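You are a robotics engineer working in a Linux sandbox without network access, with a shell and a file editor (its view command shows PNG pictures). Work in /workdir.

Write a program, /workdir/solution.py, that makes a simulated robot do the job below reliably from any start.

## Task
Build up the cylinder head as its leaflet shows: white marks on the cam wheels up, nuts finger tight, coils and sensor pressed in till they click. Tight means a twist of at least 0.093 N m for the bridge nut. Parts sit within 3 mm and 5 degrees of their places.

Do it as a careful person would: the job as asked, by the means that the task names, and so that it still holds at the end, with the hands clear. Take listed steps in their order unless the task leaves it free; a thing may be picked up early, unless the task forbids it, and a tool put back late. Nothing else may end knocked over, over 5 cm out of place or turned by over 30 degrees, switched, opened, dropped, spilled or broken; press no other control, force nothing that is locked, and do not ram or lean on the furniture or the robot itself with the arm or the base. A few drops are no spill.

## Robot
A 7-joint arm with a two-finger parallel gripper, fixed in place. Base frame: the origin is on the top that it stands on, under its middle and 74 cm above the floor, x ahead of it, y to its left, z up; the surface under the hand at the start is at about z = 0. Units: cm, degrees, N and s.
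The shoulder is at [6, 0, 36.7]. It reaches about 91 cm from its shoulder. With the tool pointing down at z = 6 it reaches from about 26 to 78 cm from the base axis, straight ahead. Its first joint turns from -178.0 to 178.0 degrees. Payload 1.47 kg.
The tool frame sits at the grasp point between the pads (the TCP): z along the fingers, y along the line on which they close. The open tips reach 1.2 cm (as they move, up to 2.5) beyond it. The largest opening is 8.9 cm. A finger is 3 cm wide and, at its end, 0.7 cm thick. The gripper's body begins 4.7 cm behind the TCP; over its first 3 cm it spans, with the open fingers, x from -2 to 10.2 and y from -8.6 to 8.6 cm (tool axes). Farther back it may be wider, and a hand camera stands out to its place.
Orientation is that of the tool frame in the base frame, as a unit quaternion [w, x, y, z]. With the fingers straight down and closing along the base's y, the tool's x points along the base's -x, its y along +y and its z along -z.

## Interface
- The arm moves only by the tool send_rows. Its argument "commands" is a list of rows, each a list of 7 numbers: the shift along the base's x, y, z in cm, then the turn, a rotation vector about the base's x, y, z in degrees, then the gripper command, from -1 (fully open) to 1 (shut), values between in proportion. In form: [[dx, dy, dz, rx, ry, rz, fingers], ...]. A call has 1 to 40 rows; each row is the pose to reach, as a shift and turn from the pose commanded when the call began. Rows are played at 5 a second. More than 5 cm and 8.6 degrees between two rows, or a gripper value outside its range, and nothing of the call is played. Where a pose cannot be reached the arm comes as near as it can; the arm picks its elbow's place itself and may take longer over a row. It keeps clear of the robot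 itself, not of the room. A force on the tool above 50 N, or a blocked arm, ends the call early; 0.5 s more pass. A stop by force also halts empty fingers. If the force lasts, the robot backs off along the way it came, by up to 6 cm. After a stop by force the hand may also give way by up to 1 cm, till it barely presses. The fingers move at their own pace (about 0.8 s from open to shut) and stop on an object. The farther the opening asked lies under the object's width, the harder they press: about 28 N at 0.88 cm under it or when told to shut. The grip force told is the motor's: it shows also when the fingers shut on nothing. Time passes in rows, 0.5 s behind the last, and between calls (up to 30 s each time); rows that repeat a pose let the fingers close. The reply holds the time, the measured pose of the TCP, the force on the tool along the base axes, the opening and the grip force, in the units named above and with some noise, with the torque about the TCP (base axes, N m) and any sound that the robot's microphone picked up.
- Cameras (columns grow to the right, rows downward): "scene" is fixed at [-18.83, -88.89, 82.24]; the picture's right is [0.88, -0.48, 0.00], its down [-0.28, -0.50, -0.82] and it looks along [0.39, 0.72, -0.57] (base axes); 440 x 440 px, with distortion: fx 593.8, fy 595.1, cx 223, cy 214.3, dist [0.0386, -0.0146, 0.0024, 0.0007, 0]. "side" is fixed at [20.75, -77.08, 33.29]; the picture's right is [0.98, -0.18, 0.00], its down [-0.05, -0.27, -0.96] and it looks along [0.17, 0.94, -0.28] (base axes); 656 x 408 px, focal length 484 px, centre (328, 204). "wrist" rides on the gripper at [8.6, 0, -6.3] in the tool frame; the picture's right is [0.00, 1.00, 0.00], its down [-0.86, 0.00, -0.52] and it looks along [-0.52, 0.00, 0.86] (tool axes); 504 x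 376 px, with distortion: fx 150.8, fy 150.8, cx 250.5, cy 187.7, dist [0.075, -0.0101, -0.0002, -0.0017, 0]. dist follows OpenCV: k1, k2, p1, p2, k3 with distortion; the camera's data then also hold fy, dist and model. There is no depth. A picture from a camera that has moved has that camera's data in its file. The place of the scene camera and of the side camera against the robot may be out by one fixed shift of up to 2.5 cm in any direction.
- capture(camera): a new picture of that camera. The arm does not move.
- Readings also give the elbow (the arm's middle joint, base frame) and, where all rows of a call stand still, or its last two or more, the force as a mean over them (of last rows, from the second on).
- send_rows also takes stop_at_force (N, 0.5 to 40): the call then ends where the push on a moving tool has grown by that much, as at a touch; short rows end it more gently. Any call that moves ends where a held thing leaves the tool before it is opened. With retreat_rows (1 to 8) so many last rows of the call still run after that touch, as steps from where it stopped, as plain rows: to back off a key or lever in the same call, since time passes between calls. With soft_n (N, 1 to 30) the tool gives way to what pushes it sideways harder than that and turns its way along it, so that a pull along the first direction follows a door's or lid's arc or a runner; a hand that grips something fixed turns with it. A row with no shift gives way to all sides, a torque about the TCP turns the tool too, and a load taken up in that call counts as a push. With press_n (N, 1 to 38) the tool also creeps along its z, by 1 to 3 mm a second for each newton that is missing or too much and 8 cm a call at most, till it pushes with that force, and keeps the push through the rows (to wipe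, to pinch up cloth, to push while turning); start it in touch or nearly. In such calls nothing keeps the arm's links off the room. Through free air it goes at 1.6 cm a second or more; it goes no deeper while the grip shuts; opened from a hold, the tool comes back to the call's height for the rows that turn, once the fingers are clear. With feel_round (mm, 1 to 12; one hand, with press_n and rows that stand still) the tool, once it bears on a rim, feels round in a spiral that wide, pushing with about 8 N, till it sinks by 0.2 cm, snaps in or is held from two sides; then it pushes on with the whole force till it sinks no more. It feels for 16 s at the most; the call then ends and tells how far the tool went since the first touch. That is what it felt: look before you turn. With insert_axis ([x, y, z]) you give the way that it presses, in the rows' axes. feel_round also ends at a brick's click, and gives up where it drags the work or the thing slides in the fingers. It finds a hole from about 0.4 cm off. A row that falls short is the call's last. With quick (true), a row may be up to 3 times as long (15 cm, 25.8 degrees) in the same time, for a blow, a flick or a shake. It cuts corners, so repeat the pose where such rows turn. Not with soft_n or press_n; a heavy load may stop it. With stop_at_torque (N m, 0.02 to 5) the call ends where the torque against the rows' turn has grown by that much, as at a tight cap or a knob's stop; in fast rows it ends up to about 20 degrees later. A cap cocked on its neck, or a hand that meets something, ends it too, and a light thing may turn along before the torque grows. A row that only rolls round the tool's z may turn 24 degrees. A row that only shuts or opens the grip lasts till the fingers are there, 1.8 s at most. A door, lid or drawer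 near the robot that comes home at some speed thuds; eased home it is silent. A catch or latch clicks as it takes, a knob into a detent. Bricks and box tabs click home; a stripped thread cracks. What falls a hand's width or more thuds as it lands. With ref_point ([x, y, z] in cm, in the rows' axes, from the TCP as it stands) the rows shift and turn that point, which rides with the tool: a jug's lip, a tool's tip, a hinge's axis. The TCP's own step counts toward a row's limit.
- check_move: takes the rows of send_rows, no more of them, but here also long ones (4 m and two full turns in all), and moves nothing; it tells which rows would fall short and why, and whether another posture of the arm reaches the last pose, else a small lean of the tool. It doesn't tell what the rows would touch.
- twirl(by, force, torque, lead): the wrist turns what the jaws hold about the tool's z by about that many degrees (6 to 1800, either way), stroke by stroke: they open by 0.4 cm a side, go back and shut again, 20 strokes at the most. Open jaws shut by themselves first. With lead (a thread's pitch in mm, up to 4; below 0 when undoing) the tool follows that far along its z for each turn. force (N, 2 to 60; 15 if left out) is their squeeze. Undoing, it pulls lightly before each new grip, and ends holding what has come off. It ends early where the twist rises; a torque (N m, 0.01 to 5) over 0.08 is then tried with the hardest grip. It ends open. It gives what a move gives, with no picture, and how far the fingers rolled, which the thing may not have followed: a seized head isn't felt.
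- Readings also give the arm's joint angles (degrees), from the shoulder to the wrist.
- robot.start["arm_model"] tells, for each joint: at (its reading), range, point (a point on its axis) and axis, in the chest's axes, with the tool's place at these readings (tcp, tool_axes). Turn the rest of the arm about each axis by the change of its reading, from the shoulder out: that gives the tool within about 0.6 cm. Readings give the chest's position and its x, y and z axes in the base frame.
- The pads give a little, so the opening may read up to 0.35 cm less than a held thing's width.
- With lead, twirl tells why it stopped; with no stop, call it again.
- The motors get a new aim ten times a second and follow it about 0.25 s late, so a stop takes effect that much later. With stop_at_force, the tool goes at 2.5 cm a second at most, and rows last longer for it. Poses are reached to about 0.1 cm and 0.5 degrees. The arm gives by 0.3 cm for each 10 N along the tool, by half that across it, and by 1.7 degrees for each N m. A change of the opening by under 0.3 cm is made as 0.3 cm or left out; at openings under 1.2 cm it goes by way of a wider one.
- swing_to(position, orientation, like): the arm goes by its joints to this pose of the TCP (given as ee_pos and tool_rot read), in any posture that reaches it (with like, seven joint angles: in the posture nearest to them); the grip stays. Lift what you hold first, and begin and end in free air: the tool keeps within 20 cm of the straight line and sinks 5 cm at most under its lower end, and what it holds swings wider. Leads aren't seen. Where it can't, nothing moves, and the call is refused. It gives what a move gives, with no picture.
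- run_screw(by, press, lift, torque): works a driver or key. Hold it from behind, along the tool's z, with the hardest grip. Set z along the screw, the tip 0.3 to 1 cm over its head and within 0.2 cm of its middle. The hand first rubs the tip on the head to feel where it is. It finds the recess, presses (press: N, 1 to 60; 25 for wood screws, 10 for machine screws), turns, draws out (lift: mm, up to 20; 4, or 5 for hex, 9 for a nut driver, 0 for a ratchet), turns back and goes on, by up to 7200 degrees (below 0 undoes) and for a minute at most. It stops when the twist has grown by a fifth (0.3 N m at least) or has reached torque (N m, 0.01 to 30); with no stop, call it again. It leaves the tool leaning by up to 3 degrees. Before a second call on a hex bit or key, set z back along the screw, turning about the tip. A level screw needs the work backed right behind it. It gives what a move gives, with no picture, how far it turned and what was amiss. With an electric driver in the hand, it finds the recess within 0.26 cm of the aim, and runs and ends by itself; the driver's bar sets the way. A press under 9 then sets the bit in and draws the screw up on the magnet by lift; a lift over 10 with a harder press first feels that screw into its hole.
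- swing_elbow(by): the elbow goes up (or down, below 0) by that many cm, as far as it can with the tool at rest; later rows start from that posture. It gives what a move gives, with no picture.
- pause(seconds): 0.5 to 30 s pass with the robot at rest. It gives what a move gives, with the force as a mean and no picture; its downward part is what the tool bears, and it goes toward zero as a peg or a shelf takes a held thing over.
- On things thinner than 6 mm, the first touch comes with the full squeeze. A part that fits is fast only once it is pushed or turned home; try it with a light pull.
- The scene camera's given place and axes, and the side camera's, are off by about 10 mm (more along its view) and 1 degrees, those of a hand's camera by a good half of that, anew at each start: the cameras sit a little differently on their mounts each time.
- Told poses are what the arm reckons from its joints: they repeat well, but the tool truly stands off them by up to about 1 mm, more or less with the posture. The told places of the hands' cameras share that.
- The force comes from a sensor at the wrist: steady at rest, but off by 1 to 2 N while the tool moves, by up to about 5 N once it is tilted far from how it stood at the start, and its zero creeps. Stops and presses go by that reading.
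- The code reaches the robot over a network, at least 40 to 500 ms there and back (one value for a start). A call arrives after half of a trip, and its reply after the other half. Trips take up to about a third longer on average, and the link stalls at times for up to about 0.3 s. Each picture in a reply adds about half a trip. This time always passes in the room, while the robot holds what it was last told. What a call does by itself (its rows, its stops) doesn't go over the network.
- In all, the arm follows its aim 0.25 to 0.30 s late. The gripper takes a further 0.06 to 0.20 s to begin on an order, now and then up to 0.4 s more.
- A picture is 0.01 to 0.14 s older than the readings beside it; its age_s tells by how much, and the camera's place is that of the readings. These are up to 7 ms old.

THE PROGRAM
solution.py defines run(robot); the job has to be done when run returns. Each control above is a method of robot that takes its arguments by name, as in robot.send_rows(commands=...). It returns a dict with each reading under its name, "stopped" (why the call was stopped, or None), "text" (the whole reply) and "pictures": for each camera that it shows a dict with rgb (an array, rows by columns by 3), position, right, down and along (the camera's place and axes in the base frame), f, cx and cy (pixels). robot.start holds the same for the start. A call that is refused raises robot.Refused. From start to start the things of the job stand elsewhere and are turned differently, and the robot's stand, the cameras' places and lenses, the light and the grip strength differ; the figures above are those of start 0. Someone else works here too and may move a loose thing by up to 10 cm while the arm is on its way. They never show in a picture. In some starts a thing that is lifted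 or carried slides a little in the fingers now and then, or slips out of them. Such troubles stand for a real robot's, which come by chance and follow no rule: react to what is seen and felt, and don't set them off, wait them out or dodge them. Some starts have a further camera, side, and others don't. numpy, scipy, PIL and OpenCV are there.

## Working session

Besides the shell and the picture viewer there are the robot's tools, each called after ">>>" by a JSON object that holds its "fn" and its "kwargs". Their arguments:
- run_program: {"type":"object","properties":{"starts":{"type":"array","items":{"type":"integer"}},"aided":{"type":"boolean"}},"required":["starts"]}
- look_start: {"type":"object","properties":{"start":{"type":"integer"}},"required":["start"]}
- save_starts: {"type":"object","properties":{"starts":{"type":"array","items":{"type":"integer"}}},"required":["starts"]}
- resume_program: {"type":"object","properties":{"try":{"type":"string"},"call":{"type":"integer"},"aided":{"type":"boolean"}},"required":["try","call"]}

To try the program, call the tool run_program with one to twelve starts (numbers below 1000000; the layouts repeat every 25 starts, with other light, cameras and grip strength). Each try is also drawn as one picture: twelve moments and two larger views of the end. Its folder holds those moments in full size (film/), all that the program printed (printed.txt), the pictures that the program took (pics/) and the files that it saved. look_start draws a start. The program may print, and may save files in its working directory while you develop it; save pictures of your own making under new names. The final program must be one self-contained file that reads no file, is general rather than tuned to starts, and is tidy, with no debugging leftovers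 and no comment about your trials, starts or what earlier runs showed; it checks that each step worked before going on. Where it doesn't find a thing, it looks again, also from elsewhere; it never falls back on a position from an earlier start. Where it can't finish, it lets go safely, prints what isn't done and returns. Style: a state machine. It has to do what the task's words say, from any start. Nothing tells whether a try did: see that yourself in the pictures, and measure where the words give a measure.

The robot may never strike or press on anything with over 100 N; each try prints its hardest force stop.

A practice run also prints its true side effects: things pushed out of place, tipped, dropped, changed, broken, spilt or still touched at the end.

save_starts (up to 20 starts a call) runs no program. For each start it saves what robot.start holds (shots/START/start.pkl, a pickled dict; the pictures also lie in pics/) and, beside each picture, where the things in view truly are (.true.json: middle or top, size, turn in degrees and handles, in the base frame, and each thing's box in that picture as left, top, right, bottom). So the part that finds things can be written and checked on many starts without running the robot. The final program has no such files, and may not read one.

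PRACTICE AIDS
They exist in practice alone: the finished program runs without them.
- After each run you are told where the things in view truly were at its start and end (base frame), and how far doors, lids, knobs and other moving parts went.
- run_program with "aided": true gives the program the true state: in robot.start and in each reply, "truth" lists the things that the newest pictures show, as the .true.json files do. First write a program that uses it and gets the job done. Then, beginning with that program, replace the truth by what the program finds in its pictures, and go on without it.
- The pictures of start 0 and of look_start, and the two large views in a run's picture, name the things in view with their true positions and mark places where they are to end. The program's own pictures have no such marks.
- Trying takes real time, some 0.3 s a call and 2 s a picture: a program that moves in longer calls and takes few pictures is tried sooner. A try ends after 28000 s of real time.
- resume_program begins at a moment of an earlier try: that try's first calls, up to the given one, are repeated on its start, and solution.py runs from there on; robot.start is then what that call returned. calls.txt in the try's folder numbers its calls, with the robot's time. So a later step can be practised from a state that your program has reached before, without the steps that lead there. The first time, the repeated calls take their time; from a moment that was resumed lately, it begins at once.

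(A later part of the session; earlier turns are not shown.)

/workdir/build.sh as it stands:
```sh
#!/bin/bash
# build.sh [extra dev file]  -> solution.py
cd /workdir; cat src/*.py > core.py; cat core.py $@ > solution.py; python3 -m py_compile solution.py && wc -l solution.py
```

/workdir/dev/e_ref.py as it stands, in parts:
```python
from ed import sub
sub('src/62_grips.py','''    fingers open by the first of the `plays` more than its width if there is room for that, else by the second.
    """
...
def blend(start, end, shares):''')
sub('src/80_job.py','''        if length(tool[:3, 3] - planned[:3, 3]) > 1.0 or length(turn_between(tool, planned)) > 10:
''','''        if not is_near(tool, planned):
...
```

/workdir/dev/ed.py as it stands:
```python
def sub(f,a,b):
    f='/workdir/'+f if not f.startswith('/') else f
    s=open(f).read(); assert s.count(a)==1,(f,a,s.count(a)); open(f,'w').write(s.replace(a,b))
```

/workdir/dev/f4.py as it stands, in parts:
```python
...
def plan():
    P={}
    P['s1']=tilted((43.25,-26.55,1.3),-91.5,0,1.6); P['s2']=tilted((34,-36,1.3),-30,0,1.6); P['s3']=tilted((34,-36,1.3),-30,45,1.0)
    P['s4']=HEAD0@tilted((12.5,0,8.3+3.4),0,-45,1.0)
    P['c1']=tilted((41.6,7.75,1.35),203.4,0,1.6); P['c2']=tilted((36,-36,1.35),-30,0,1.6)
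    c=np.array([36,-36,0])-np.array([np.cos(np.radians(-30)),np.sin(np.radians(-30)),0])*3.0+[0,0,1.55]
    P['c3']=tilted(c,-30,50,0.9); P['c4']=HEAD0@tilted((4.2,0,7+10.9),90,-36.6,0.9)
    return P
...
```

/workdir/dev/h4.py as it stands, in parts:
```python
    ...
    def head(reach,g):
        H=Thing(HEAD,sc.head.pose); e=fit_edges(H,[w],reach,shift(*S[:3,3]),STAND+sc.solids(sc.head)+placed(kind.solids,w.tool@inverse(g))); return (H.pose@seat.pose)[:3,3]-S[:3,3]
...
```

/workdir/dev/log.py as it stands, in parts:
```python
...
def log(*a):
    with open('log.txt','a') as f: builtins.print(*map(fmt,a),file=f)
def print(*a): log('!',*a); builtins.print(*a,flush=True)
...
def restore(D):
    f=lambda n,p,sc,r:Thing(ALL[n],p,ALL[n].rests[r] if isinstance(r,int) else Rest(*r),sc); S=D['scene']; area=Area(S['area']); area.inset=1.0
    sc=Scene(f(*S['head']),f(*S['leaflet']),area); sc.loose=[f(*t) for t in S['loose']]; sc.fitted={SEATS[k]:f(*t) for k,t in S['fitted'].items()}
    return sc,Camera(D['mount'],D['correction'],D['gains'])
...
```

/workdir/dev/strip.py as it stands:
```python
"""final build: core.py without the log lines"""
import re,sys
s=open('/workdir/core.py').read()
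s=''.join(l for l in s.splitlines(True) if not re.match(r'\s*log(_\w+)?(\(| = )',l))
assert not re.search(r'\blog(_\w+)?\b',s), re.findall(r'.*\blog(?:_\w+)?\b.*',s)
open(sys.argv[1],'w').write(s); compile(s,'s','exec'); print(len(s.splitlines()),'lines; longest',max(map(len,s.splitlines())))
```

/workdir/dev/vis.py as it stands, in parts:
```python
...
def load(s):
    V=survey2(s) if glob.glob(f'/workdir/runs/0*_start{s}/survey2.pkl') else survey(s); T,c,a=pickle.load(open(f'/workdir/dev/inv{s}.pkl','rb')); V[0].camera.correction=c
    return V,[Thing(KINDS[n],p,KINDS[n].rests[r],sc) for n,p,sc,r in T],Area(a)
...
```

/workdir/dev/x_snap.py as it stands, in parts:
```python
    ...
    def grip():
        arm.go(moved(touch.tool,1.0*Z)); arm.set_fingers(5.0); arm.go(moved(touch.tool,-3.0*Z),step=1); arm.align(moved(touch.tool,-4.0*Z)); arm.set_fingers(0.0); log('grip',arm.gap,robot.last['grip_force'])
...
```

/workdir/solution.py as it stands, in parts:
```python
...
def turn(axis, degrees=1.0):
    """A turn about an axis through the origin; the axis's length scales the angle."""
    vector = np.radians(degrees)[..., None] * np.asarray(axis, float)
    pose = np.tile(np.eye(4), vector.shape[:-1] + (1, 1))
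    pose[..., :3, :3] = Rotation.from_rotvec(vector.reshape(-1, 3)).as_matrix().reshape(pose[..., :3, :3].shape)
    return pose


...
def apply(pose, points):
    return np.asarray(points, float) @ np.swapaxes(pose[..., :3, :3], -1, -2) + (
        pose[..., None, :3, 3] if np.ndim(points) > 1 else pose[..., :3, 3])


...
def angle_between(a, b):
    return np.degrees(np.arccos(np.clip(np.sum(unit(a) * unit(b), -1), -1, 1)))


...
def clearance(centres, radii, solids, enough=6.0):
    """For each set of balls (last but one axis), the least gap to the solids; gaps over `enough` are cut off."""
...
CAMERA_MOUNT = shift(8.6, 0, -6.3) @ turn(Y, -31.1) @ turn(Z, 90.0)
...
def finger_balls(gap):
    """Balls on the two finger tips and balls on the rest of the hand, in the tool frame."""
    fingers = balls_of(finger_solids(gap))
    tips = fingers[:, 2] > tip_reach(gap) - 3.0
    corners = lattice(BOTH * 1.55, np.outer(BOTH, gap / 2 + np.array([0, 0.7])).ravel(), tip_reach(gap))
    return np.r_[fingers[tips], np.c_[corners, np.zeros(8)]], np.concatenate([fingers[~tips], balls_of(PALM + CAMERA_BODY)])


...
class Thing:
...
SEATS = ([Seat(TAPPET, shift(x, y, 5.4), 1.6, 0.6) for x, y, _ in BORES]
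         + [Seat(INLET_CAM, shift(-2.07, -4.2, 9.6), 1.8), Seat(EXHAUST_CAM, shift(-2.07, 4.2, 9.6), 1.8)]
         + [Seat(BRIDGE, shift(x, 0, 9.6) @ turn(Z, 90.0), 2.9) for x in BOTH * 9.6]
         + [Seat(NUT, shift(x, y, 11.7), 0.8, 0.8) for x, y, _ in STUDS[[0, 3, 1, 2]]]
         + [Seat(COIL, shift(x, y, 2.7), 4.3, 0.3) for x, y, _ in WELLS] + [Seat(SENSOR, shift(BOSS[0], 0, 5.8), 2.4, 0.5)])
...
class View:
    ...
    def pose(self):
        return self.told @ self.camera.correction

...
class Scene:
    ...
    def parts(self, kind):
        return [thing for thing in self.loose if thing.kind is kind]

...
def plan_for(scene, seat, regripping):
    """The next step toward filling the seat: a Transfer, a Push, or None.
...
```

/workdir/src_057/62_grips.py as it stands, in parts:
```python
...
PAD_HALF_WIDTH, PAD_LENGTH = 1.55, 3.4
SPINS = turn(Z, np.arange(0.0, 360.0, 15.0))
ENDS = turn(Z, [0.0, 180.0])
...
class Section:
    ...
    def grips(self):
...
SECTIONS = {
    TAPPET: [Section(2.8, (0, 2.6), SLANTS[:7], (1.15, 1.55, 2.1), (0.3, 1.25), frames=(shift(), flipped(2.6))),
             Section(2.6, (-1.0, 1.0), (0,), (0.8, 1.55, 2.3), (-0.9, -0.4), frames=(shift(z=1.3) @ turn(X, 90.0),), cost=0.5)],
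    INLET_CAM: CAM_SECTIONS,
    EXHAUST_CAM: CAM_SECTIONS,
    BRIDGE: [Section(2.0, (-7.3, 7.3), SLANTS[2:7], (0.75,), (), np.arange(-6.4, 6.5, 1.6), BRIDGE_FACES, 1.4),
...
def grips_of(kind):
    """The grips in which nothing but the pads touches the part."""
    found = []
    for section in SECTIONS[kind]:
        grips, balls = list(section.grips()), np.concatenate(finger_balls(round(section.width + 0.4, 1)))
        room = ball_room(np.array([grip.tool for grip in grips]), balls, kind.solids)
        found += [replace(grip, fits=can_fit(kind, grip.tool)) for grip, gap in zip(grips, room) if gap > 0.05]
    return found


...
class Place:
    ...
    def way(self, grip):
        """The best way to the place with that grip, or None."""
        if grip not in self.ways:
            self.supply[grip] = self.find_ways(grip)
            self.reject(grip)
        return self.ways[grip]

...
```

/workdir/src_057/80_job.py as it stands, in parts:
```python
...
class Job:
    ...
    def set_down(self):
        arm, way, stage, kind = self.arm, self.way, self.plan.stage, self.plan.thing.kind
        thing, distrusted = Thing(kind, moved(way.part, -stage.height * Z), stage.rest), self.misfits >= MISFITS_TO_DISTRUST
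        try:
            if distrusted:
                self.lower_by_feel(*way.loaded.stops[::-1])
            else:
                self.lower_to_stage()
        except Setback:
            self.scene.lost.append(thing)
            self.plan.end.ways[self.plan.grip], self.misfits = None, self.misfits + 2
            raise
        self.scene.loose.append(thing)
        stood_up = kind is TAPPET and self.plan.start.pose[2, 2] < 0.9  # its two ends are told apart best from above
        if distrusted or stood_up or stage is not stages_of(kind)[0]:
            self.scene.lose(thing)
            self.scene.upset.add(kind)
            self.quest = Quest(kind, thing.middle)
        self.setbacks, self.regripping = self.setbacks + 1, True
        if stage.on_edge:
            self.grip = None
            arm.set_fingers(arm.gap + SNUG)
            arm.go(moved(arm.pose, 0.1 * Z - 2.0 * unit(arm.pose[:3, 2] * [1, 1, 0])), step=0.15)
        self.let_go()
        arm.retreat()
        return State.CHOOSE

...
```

View /workdir/v/pm.png

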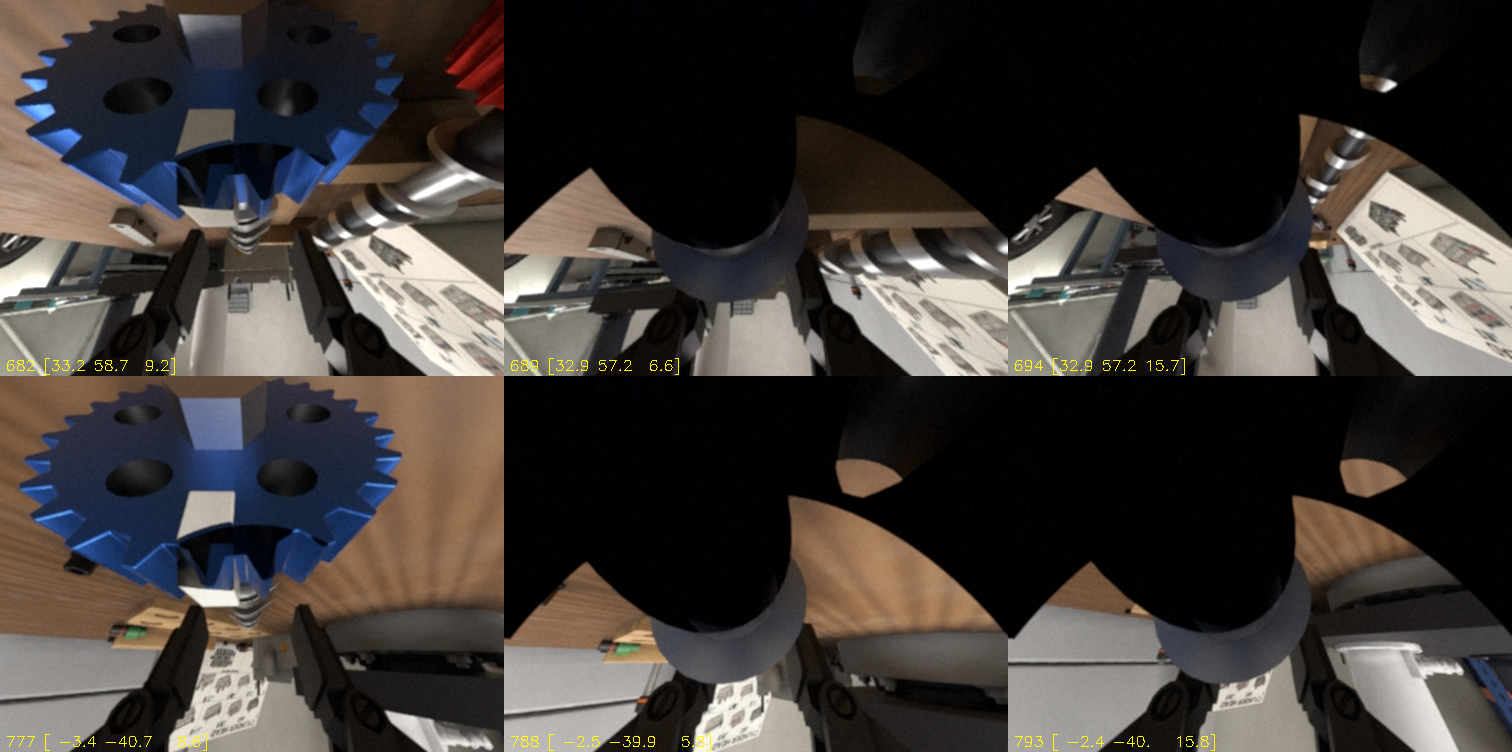

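```bash
cd /workdir/dev && export OMP_NUM_THREADS=1 && python3 - <<'E'
from ed import sub
sub('src/62_grips.py','''    """The grips in which nothing but the pads touches the part."""''','''    """The grips in which nothing but the pads touches the part, and it does not cover the camera."""''')
sub('src/62_grips.py','''        grips, balls = list(section.grips()), np.concatenate(finger_balls(round(section.width + 0.4, 1)))
''','''        grips, balls = list(section.grips()), np.concatenate([*finger_balls(round(section.width + 0.4, 1)), LENS_ROOM])
''')
sub('src/62_grips.py','''SPINS = turn(Z''','''LENS_ROOM = np.array([[*CAMERA_MOUNT[:3, 3], 1.7]])
SPINS = turn(Z''')
sub('src/80_job.py','''        self.scene.loose.append(thing)
        stood_up =''','''        self.scene.loose.append(thing)
        self.plan.grip.cost += 1.0 * distrusted
        stood_up =''')
E
cd .. && ./build.sh dev/log.py >/dev/null && cp final_057.py solution.py && cd dev && cat > t59.py <<'E'
from vis import *
import os,re
if sys.argv[1]=='0':
    for k in SECTIONS:
        G=[g for s in SECTIONS[k] for g in s.grips()]; e=np.array([clearance(apply(g.tool,CAMERA_MOUNT[:3,3])[None],0.0,k.solids) for g in grips_of(k)])
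        print(k.name,len(G),len(grips_of(k)),np.unique(e.round(1))[:6])
done={}
for d in sorted(glob.glob('/workdir/runs/0[45]*_start*'),reverse=True):
    s=int(d.split('start')[1])%25
    if s in done or s%2!=int(sys.argv[1]) or not os.path.exists(d+'/log.txt'): continue
    for f in sorted(glob.glob(d+'/state*.pkl'),key=lambda f:-int(re.findall(r'state(\d+)',f)[0])):
        D=pickle.load(open(f,'rb'))
        if len(D['scene']['fitted'])==8: done[s]=(d,D); break
lean=lambda T:round(angle_between(T[:3,2],-Z))
for s in sorted(done,key=lambda s:s not in (10,11)):
    t0=time.time(); d,D=done[s]; sc,cam=restore(D); out=[]
    for k in SEATS[8:10]:
        if not sc.parts(k.kind): continue
        p=plan_for(sc,k,False); out.append(p and (type(p).__name__[0] if isinstance(p,Push) else f"{'STAGE' if p.stage else 'd'} {p.cost:.1f} w{p.grip.width} {lean(p.start.way(p.grip).tool)}/{lean(p.end.way(p.grip).tool)}"))
        sc.loose.remove(sc.parts(k.kind)[0]); sc.fitted[k]=Thing(k.kind,sc.head.pose@k.pose)
    print(s,out,round(time.time()-t0),flush=True)
E
(timeout 70 python3 t59.py 0 > r1.txt 2>&1 & timeout 70 python3 t59.py 1 > r2.txt 2>&1; wait; cat r1.txt r2.txt)
```

```text
tappet 168 168 [6.]
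inlet camshaft 192 154 [2.1 2.2 3.1 3.2 3.6 3.7]
exhaust camshaft 192 154 [2.1 2.2 3.1 3.2 3.6 3.7]
bridge 360 340 [2.  2.1 2.3 2.4 2.5 2.8]
nut 60 60 [6.]
coil 304 286 [1.8 2.  2.1 2.2 2.3 2.4]
sensor 278 276 [5.9 6. ]
10 ['d 1.9 w3.7 11/15', 'd 3.8 w3.7 34/33'] 1
6 ['d 2.0 w2.04 17/15', 'd 0.9 w3.7 5/0'] 1
12 ['d 2.1 w3.7 30/30', 'd 2.5 w3.7 30/30'] 1
8 ['d 1.2 w3.7 0/0', 'd 1.0 w3.7 5/0'] 0
4 ['d 1.1 w3.7 2/0', 'd 1.6 w3.7 11/15'] 0
0 ['d 1.1 w3.7 3/0', 'd 1.0 w3.7 3/0'] 0
24 ['d 0.9 w3.7 5/0', 'd 2.4 w3.7 21/21'] 0
22 ['d 1.3 w3.7 2/0', 'd 1.7 w3.7 15/15'] 0
20 ['d 1.1 w3.7 1/0', 'd 1.6 w3.7 11/15'] 0
2 ['d 1.7 w2.04 1/0', 'd 1.1 w3.7 2/0'] 1
16 ['d 2.8 w2.04 12/15', 'd 1.6 w3.7 5/0'] 1
14 ['d 1.2 w3.7 1/0', 'd 1.5 w3.7 15/15'] 0
18 ['d 1.4 w3.7 2/0', 'd 1.0 w3.7 6/0'] 0
11 ['d 2.2 w3.7 15/15', 'd 1.2 w3.7 3/0'] 1
7 ['d 1.0 w3.7 5/0', 'd 0.9 w3.7 3/0'] 0
3 ['d 1.0 w3.7 8/0', 'd 0.8 w3.7 2/0'] 0
1 ['d 1.4 w3.7 15/15', 'd 0.9 w3.7 3/0'] 0
21 ['d 1.0 w3.7 2/0', 'd 2.5 w2.04 21/15'] 1
19 ['d 1.5 w3.7 7/0', 'd 2.6 w3.7 30/30'] 1
5 ['d 1.9 w2.04 16/0', 'd 2.9 w3.7 33/33'] 1
23 ['d 0.8 w3.7 2/0', 'd 1.3 w3.7 5/0'] 0
17 ['d 1.4 w3.7 15/15', 'd 0.9 w3.7 3/0'] 0
15 ['d 1.3 w3.7 15/15', 'd 1.2 w3.7 2/0'] 0
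13 ['d 2.0 w2.04 12/15', 'd 0.8 w3.7 3/0'] 1
9 ['d 1.9 w2.04 5/0', 'd 1.9 w2.04 10/15'] 0
```

```bash
cd /workdir && export OMP_NUM_THREADS=1 && python3 -c "
import final_057 as a, core as b
for k,l in zip(a.SECTIONS,b.SECTIONS): print(k.name,len(a.grips_of(k)),len(b.grips_of(l)))
" && ./build.sh && python3 dev/strip.py /workdir/solution.py && awk 'length>134' solution.py | wc -l && python3 -c "import solution" && diff final_057.py solution.py
```

```text
tappet 168 168
inlet camshaft 178 154
exhaust camshaft 178 154
bridge 346 340
nut 60 60
coil 298 286
sensor 276 276
3022 solution.py
2987 lines; longest 134
0
1390a1391
> LENS_ROOM = np.array([[*CAMERA_MOUNT[:3, 3], 1.7]])
1496c1497
<     """The grips in which nothing but the pads touches the part."""
---
>     """The grips in which nothing but the pads touches the part, and it does not cover the camera."""
1499c1500
<         grips, balls = list(section.grips()), np.concatenate(finger_balls(round(section.width + 0.4, 1)))
---
>         grips, balls = list(section.grips()), np.concatenate([*finger_balls(round(section.width + 0.4, 1)), LENS_ROOM])
2748a2750
>         self.plan.grip.cost += 1.0 * distrusted
```

>>> {"fn": "run_program", "kwargs": {"starts": [386,387]}}

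```text
start 386: the program ran to its end; ended at 3019 s after 1999 calls; force stops 0; side effects: none; picture: runs/058_start386/film.png
truly, at the start (base frame, cm): cylinder head middle [24.6, 6.0, 6.3], turned -88.0 degrees; bucket tappet middle [31.6, -40.7, 1.3], turned 94.0 degrees; bucket tappet middle [13.0, -25.9, 1.3], turned -132.0 degrees; bucket tappet middle [32.7, -11.0, 1.3], turned 97.0 degrees; bucket tappet middle [57.9, -26.9, 1.3], turned 175.0 degrees; bucket tappet middle [32.1, -19.2, 1.3], turned -133.0 degrees; bucket tappet middle [11.6, -31.3, 1.3], turned -45.0 degrees; bucket tappet middle [43.0, -40.1, 1.3], turned -109.0 degrees; bucket tappet middle [50.1, -14.6, 1.3], turned -26.0 degrees; inlet camshaft middle [29.2, 44.3, 4.0], turned -104.0 degrees; exhaust camshaft middle [38.2, 42.1, 4.0], turned -104.0 degrees; bearing bridge middle [25.1, 24.3, 1.1], turned -90.0 degrees; bearing bridge middle [9.4, 36.8, 1.1], turned -30.0 degrees; bridge nut middle [58.7, -31.9, 0.7], turned 72.0 degrees; bridge nut middle [44.3, -3.9, 0.7], turned -174.0 degrees; bridge nut middle [49.5, -28.1, 0.7], turned 140.0 degrees
truly, at the end (base frame, cm): cylinder head middle [24.6, 6.0, 6.3], turned -88.0 degrees; bucket tappet middle [28.5, 13.9, 6.7], turned -46.0 degrees; bucket tappet middle [20.5, 1.4, 6.7], turned 88.0 degrees; bucket tappet middle [28.8, 5.5, 6.7], turned 81.0 degrees; bucket tappet middle [28.9, 1.7, 6.7], turned 14.0 degrees; bucket tappet middle [28.6, 10.1, 6.7], turned -178.0 degrees; bucket tappet middle [20.2, 9.8, 6.7], turned 85.0 degrees; bucket tappet middle [20.4, 5.3, 6.7], turned 8.0 degrees; bucket tappet middle [20.2, 13.7, 6.7], turned 172.0 degrees; inlet camshaft middle [20.2,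 9.5, 9.6], turned -88.0 degrees; exhaust camshaft middle [28.6, 9.7, 9.6], turned -88.0 degrees; bearing bridge middle [24.8, -1.8, 10.7], turned -88.0 degrees; bearing bridge middle [24.2, 17.2, 10.7], turned -88.0 degrees; bridge nut middle [18.2, -2.0, 12.4], turned 115.0 degrees; bridge nut middle [31.4, -1.6, 12.4], turned -134.0 degrees; bridge nut middle [30.8, 17.4, 12.4], turned -21.0 degrees
pick: the coil is not where it was
The cylinder head is built up.

start 387: the program ran to its end; ended at 3340 s after 2044 calls; force stops 0; side effects: none; picture: runs/058_start387/film.png
truly, at the start (base frame, cm): cylinder head middle [28.0, 28.3, 6.3], turned -90.0 degrees; bucket tappet middle [14.7, -5.5, 1.3], turned 37.0 degrees; bucket tappet middle [21.5, 0.0, 2.3], turned 90.0 degrees; bucket tappet middle [28.2, 12.1, 1.3], turned -151.0 degrees; bucket tappet middle [43.2, -19.7, 1.3], turned 139.0 degrees; bucket tappet middle [34.6, -2.1, 1.3], turned 99.0 degrees; bucket tappet middle [37.9, 11.9, 1.3], turned -16.0 degrees; bucket tappet middle [33.1, -11.8, 1.3], turned -88.0 degrees; bucket tappet middle [32.2, -19.9, 1.3], turned 17.0 degrees; inlet camshaft middle [34.5, 69.1, 4.0], turned -106.0 degrees; exhaust camshaft middle [43.3, 66.5, 4.0], turned -106.0 degrees; bearing bridge middle [24.2, 74.5, 1.1], turned -175.0 degrees; bearing bridge middle [12.3, 52.1, 1.1], turned -18.0 degrees; bridge nut middle [56.5, 0.9, 0.7], turned -111.0 degrees; bridge nut middle [52.3, -5.7, 0.7], turned -59.0 degrees; bridge nut middle [48.3, -19.8, 0.7], turned -152.0 degrees
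truly, at the end (base frame, cm): cylinder head middle [28.0, 28.4, 6.3], turned -90.0 degrees; bucket tappet middle [32.2, 24.0, 6.7], turned 119.0 degrees; bucket tappet middle [23.8, 23.9, 6.7], turned 167.0 degrees; bucket tappet middle [32.2, 27.8, 6.7], turned -124.0 degrees; bucket tappet middle [23.8, 36.2, 6.7], turned -133.0 degrees; bucket tappet middle [23.8, 27.7, 6.7], turned -145.0 degrees; bucket tappet middle [32.2, 36.2, 6.7], turned -27.0 degrees; bucket tappet middle [32.2, 32.4, 6.7], turned 93.0 degrees; bucket tappet middle [23.8, 32.3, 6.7], turned -171.0 degrees; inlet camshaft middle [23.8, 32.1, 9.6], turned -90.0 degrees; exhaust camshaft middle [32.2, 32.0, 9.6], turned -90.0 degrees; bearing bridge middle [28.1, 20.6, 10.7], turned 90.0 degrees; bearing bridge middle [28.0, 39.6, 10.7], turned -90.0 degrees; bridge nut middle [34.6, 39.6, 12.4], turned -102.0 degrees; bridge nut middle [21.4, 39.6, 12.4], turned 95.0 degrees; bridge nut middle [34.6, 20.6, 12.4], turned 54.0 degrees
pick: the tappet was not gripped as planned
The cylinder head is built up.
```

```bash
cd /workdir && cmp solution.py runs/058_start386/solution.py && echo "solution.py is the file that ran in 058" && cp solution.py final_058.py && grep -nE 'open\(|pickle|/workdir|truth|\blog' solution.py | head; ls runs/058_start386/film runs/058_start386 | head -30; python3 - <<'E'
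import glob,os,cv2,numpy as np
runs=[f'057_start{s}' for s in (359,360,362,363,364,365,366,367,368)]+['058_start386','058_start387','057_start358']
ims=[]
for r in runs:
    F=sorted(glob.glob(f'runs/{r}/pics/*_wrist.png'),key=lambda f:int(os.path.basename(f).split('_')[0]))
    row=[]
    for f in F[-2:]:
        im=cv2.imread(f); cv2.putText(im,r[4:]+' '+os.path.basename(f)[:-10],(5,370),0,0.6,(0,255,255),2); row.append(im)
    ims.append(np.hstack(row))
cv2.imwrite('v/ends.png',np.vstack([np.hstack(ims[i:i+2]) for i in range(0,12,2)]))
E
```

```text
solution.py is the file that ran in 058
runs/058_start386:
calls.txt
film
film.png
pics
printed.txt
solution.py

runs/058_start386/film:
00_0s.png
01_73s.png
02_152s.png
03_301s.png
04_465s.png
05_790s.png
06_975s.png
07_1339s.png
08_1649s.png
09_2258s.png
10_2636s.png
11_3019s.png
```

View /workdir/v/ends.png

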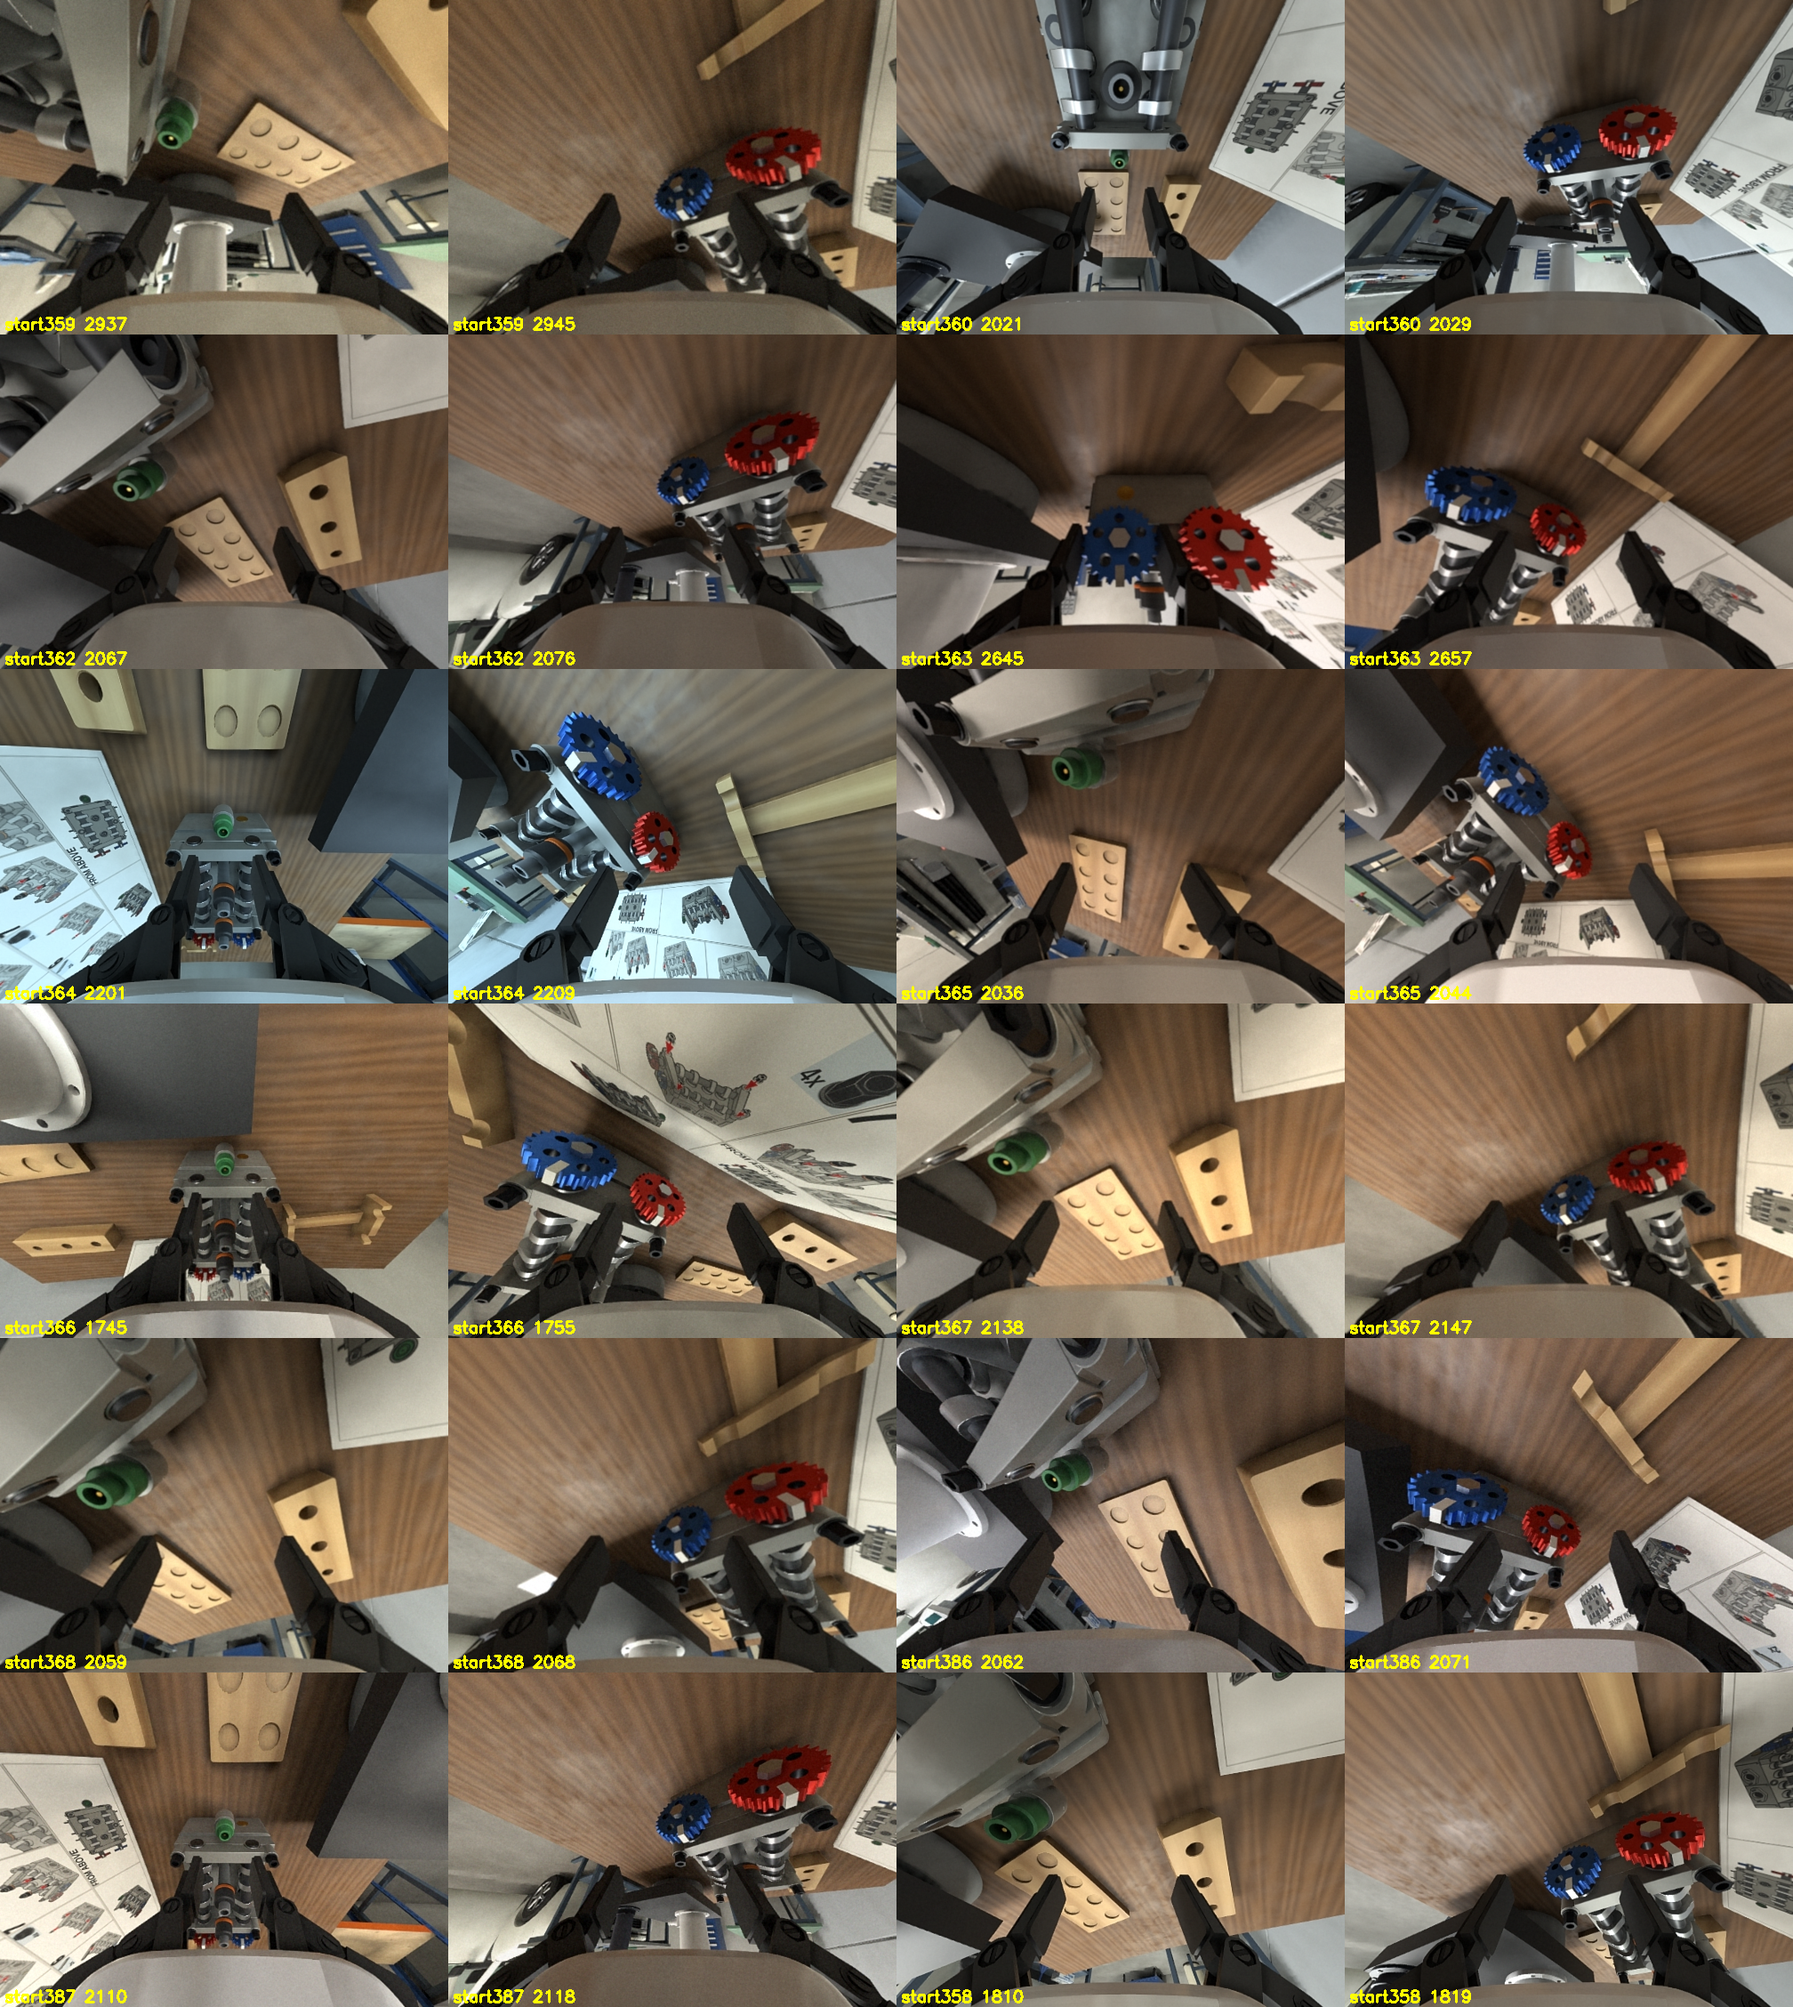

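View /workdir/runs/058_start386/film.png

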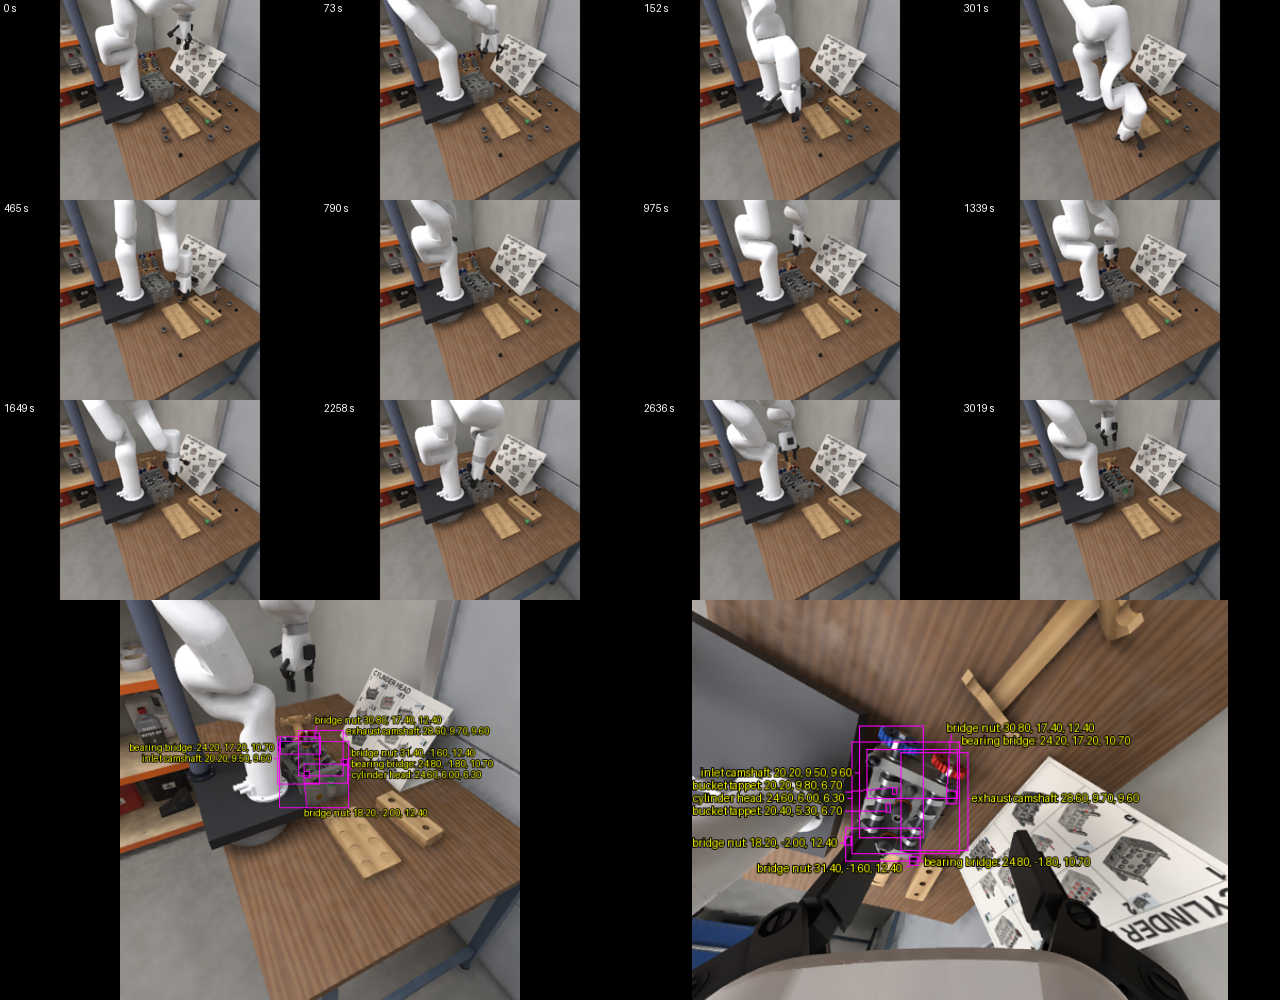

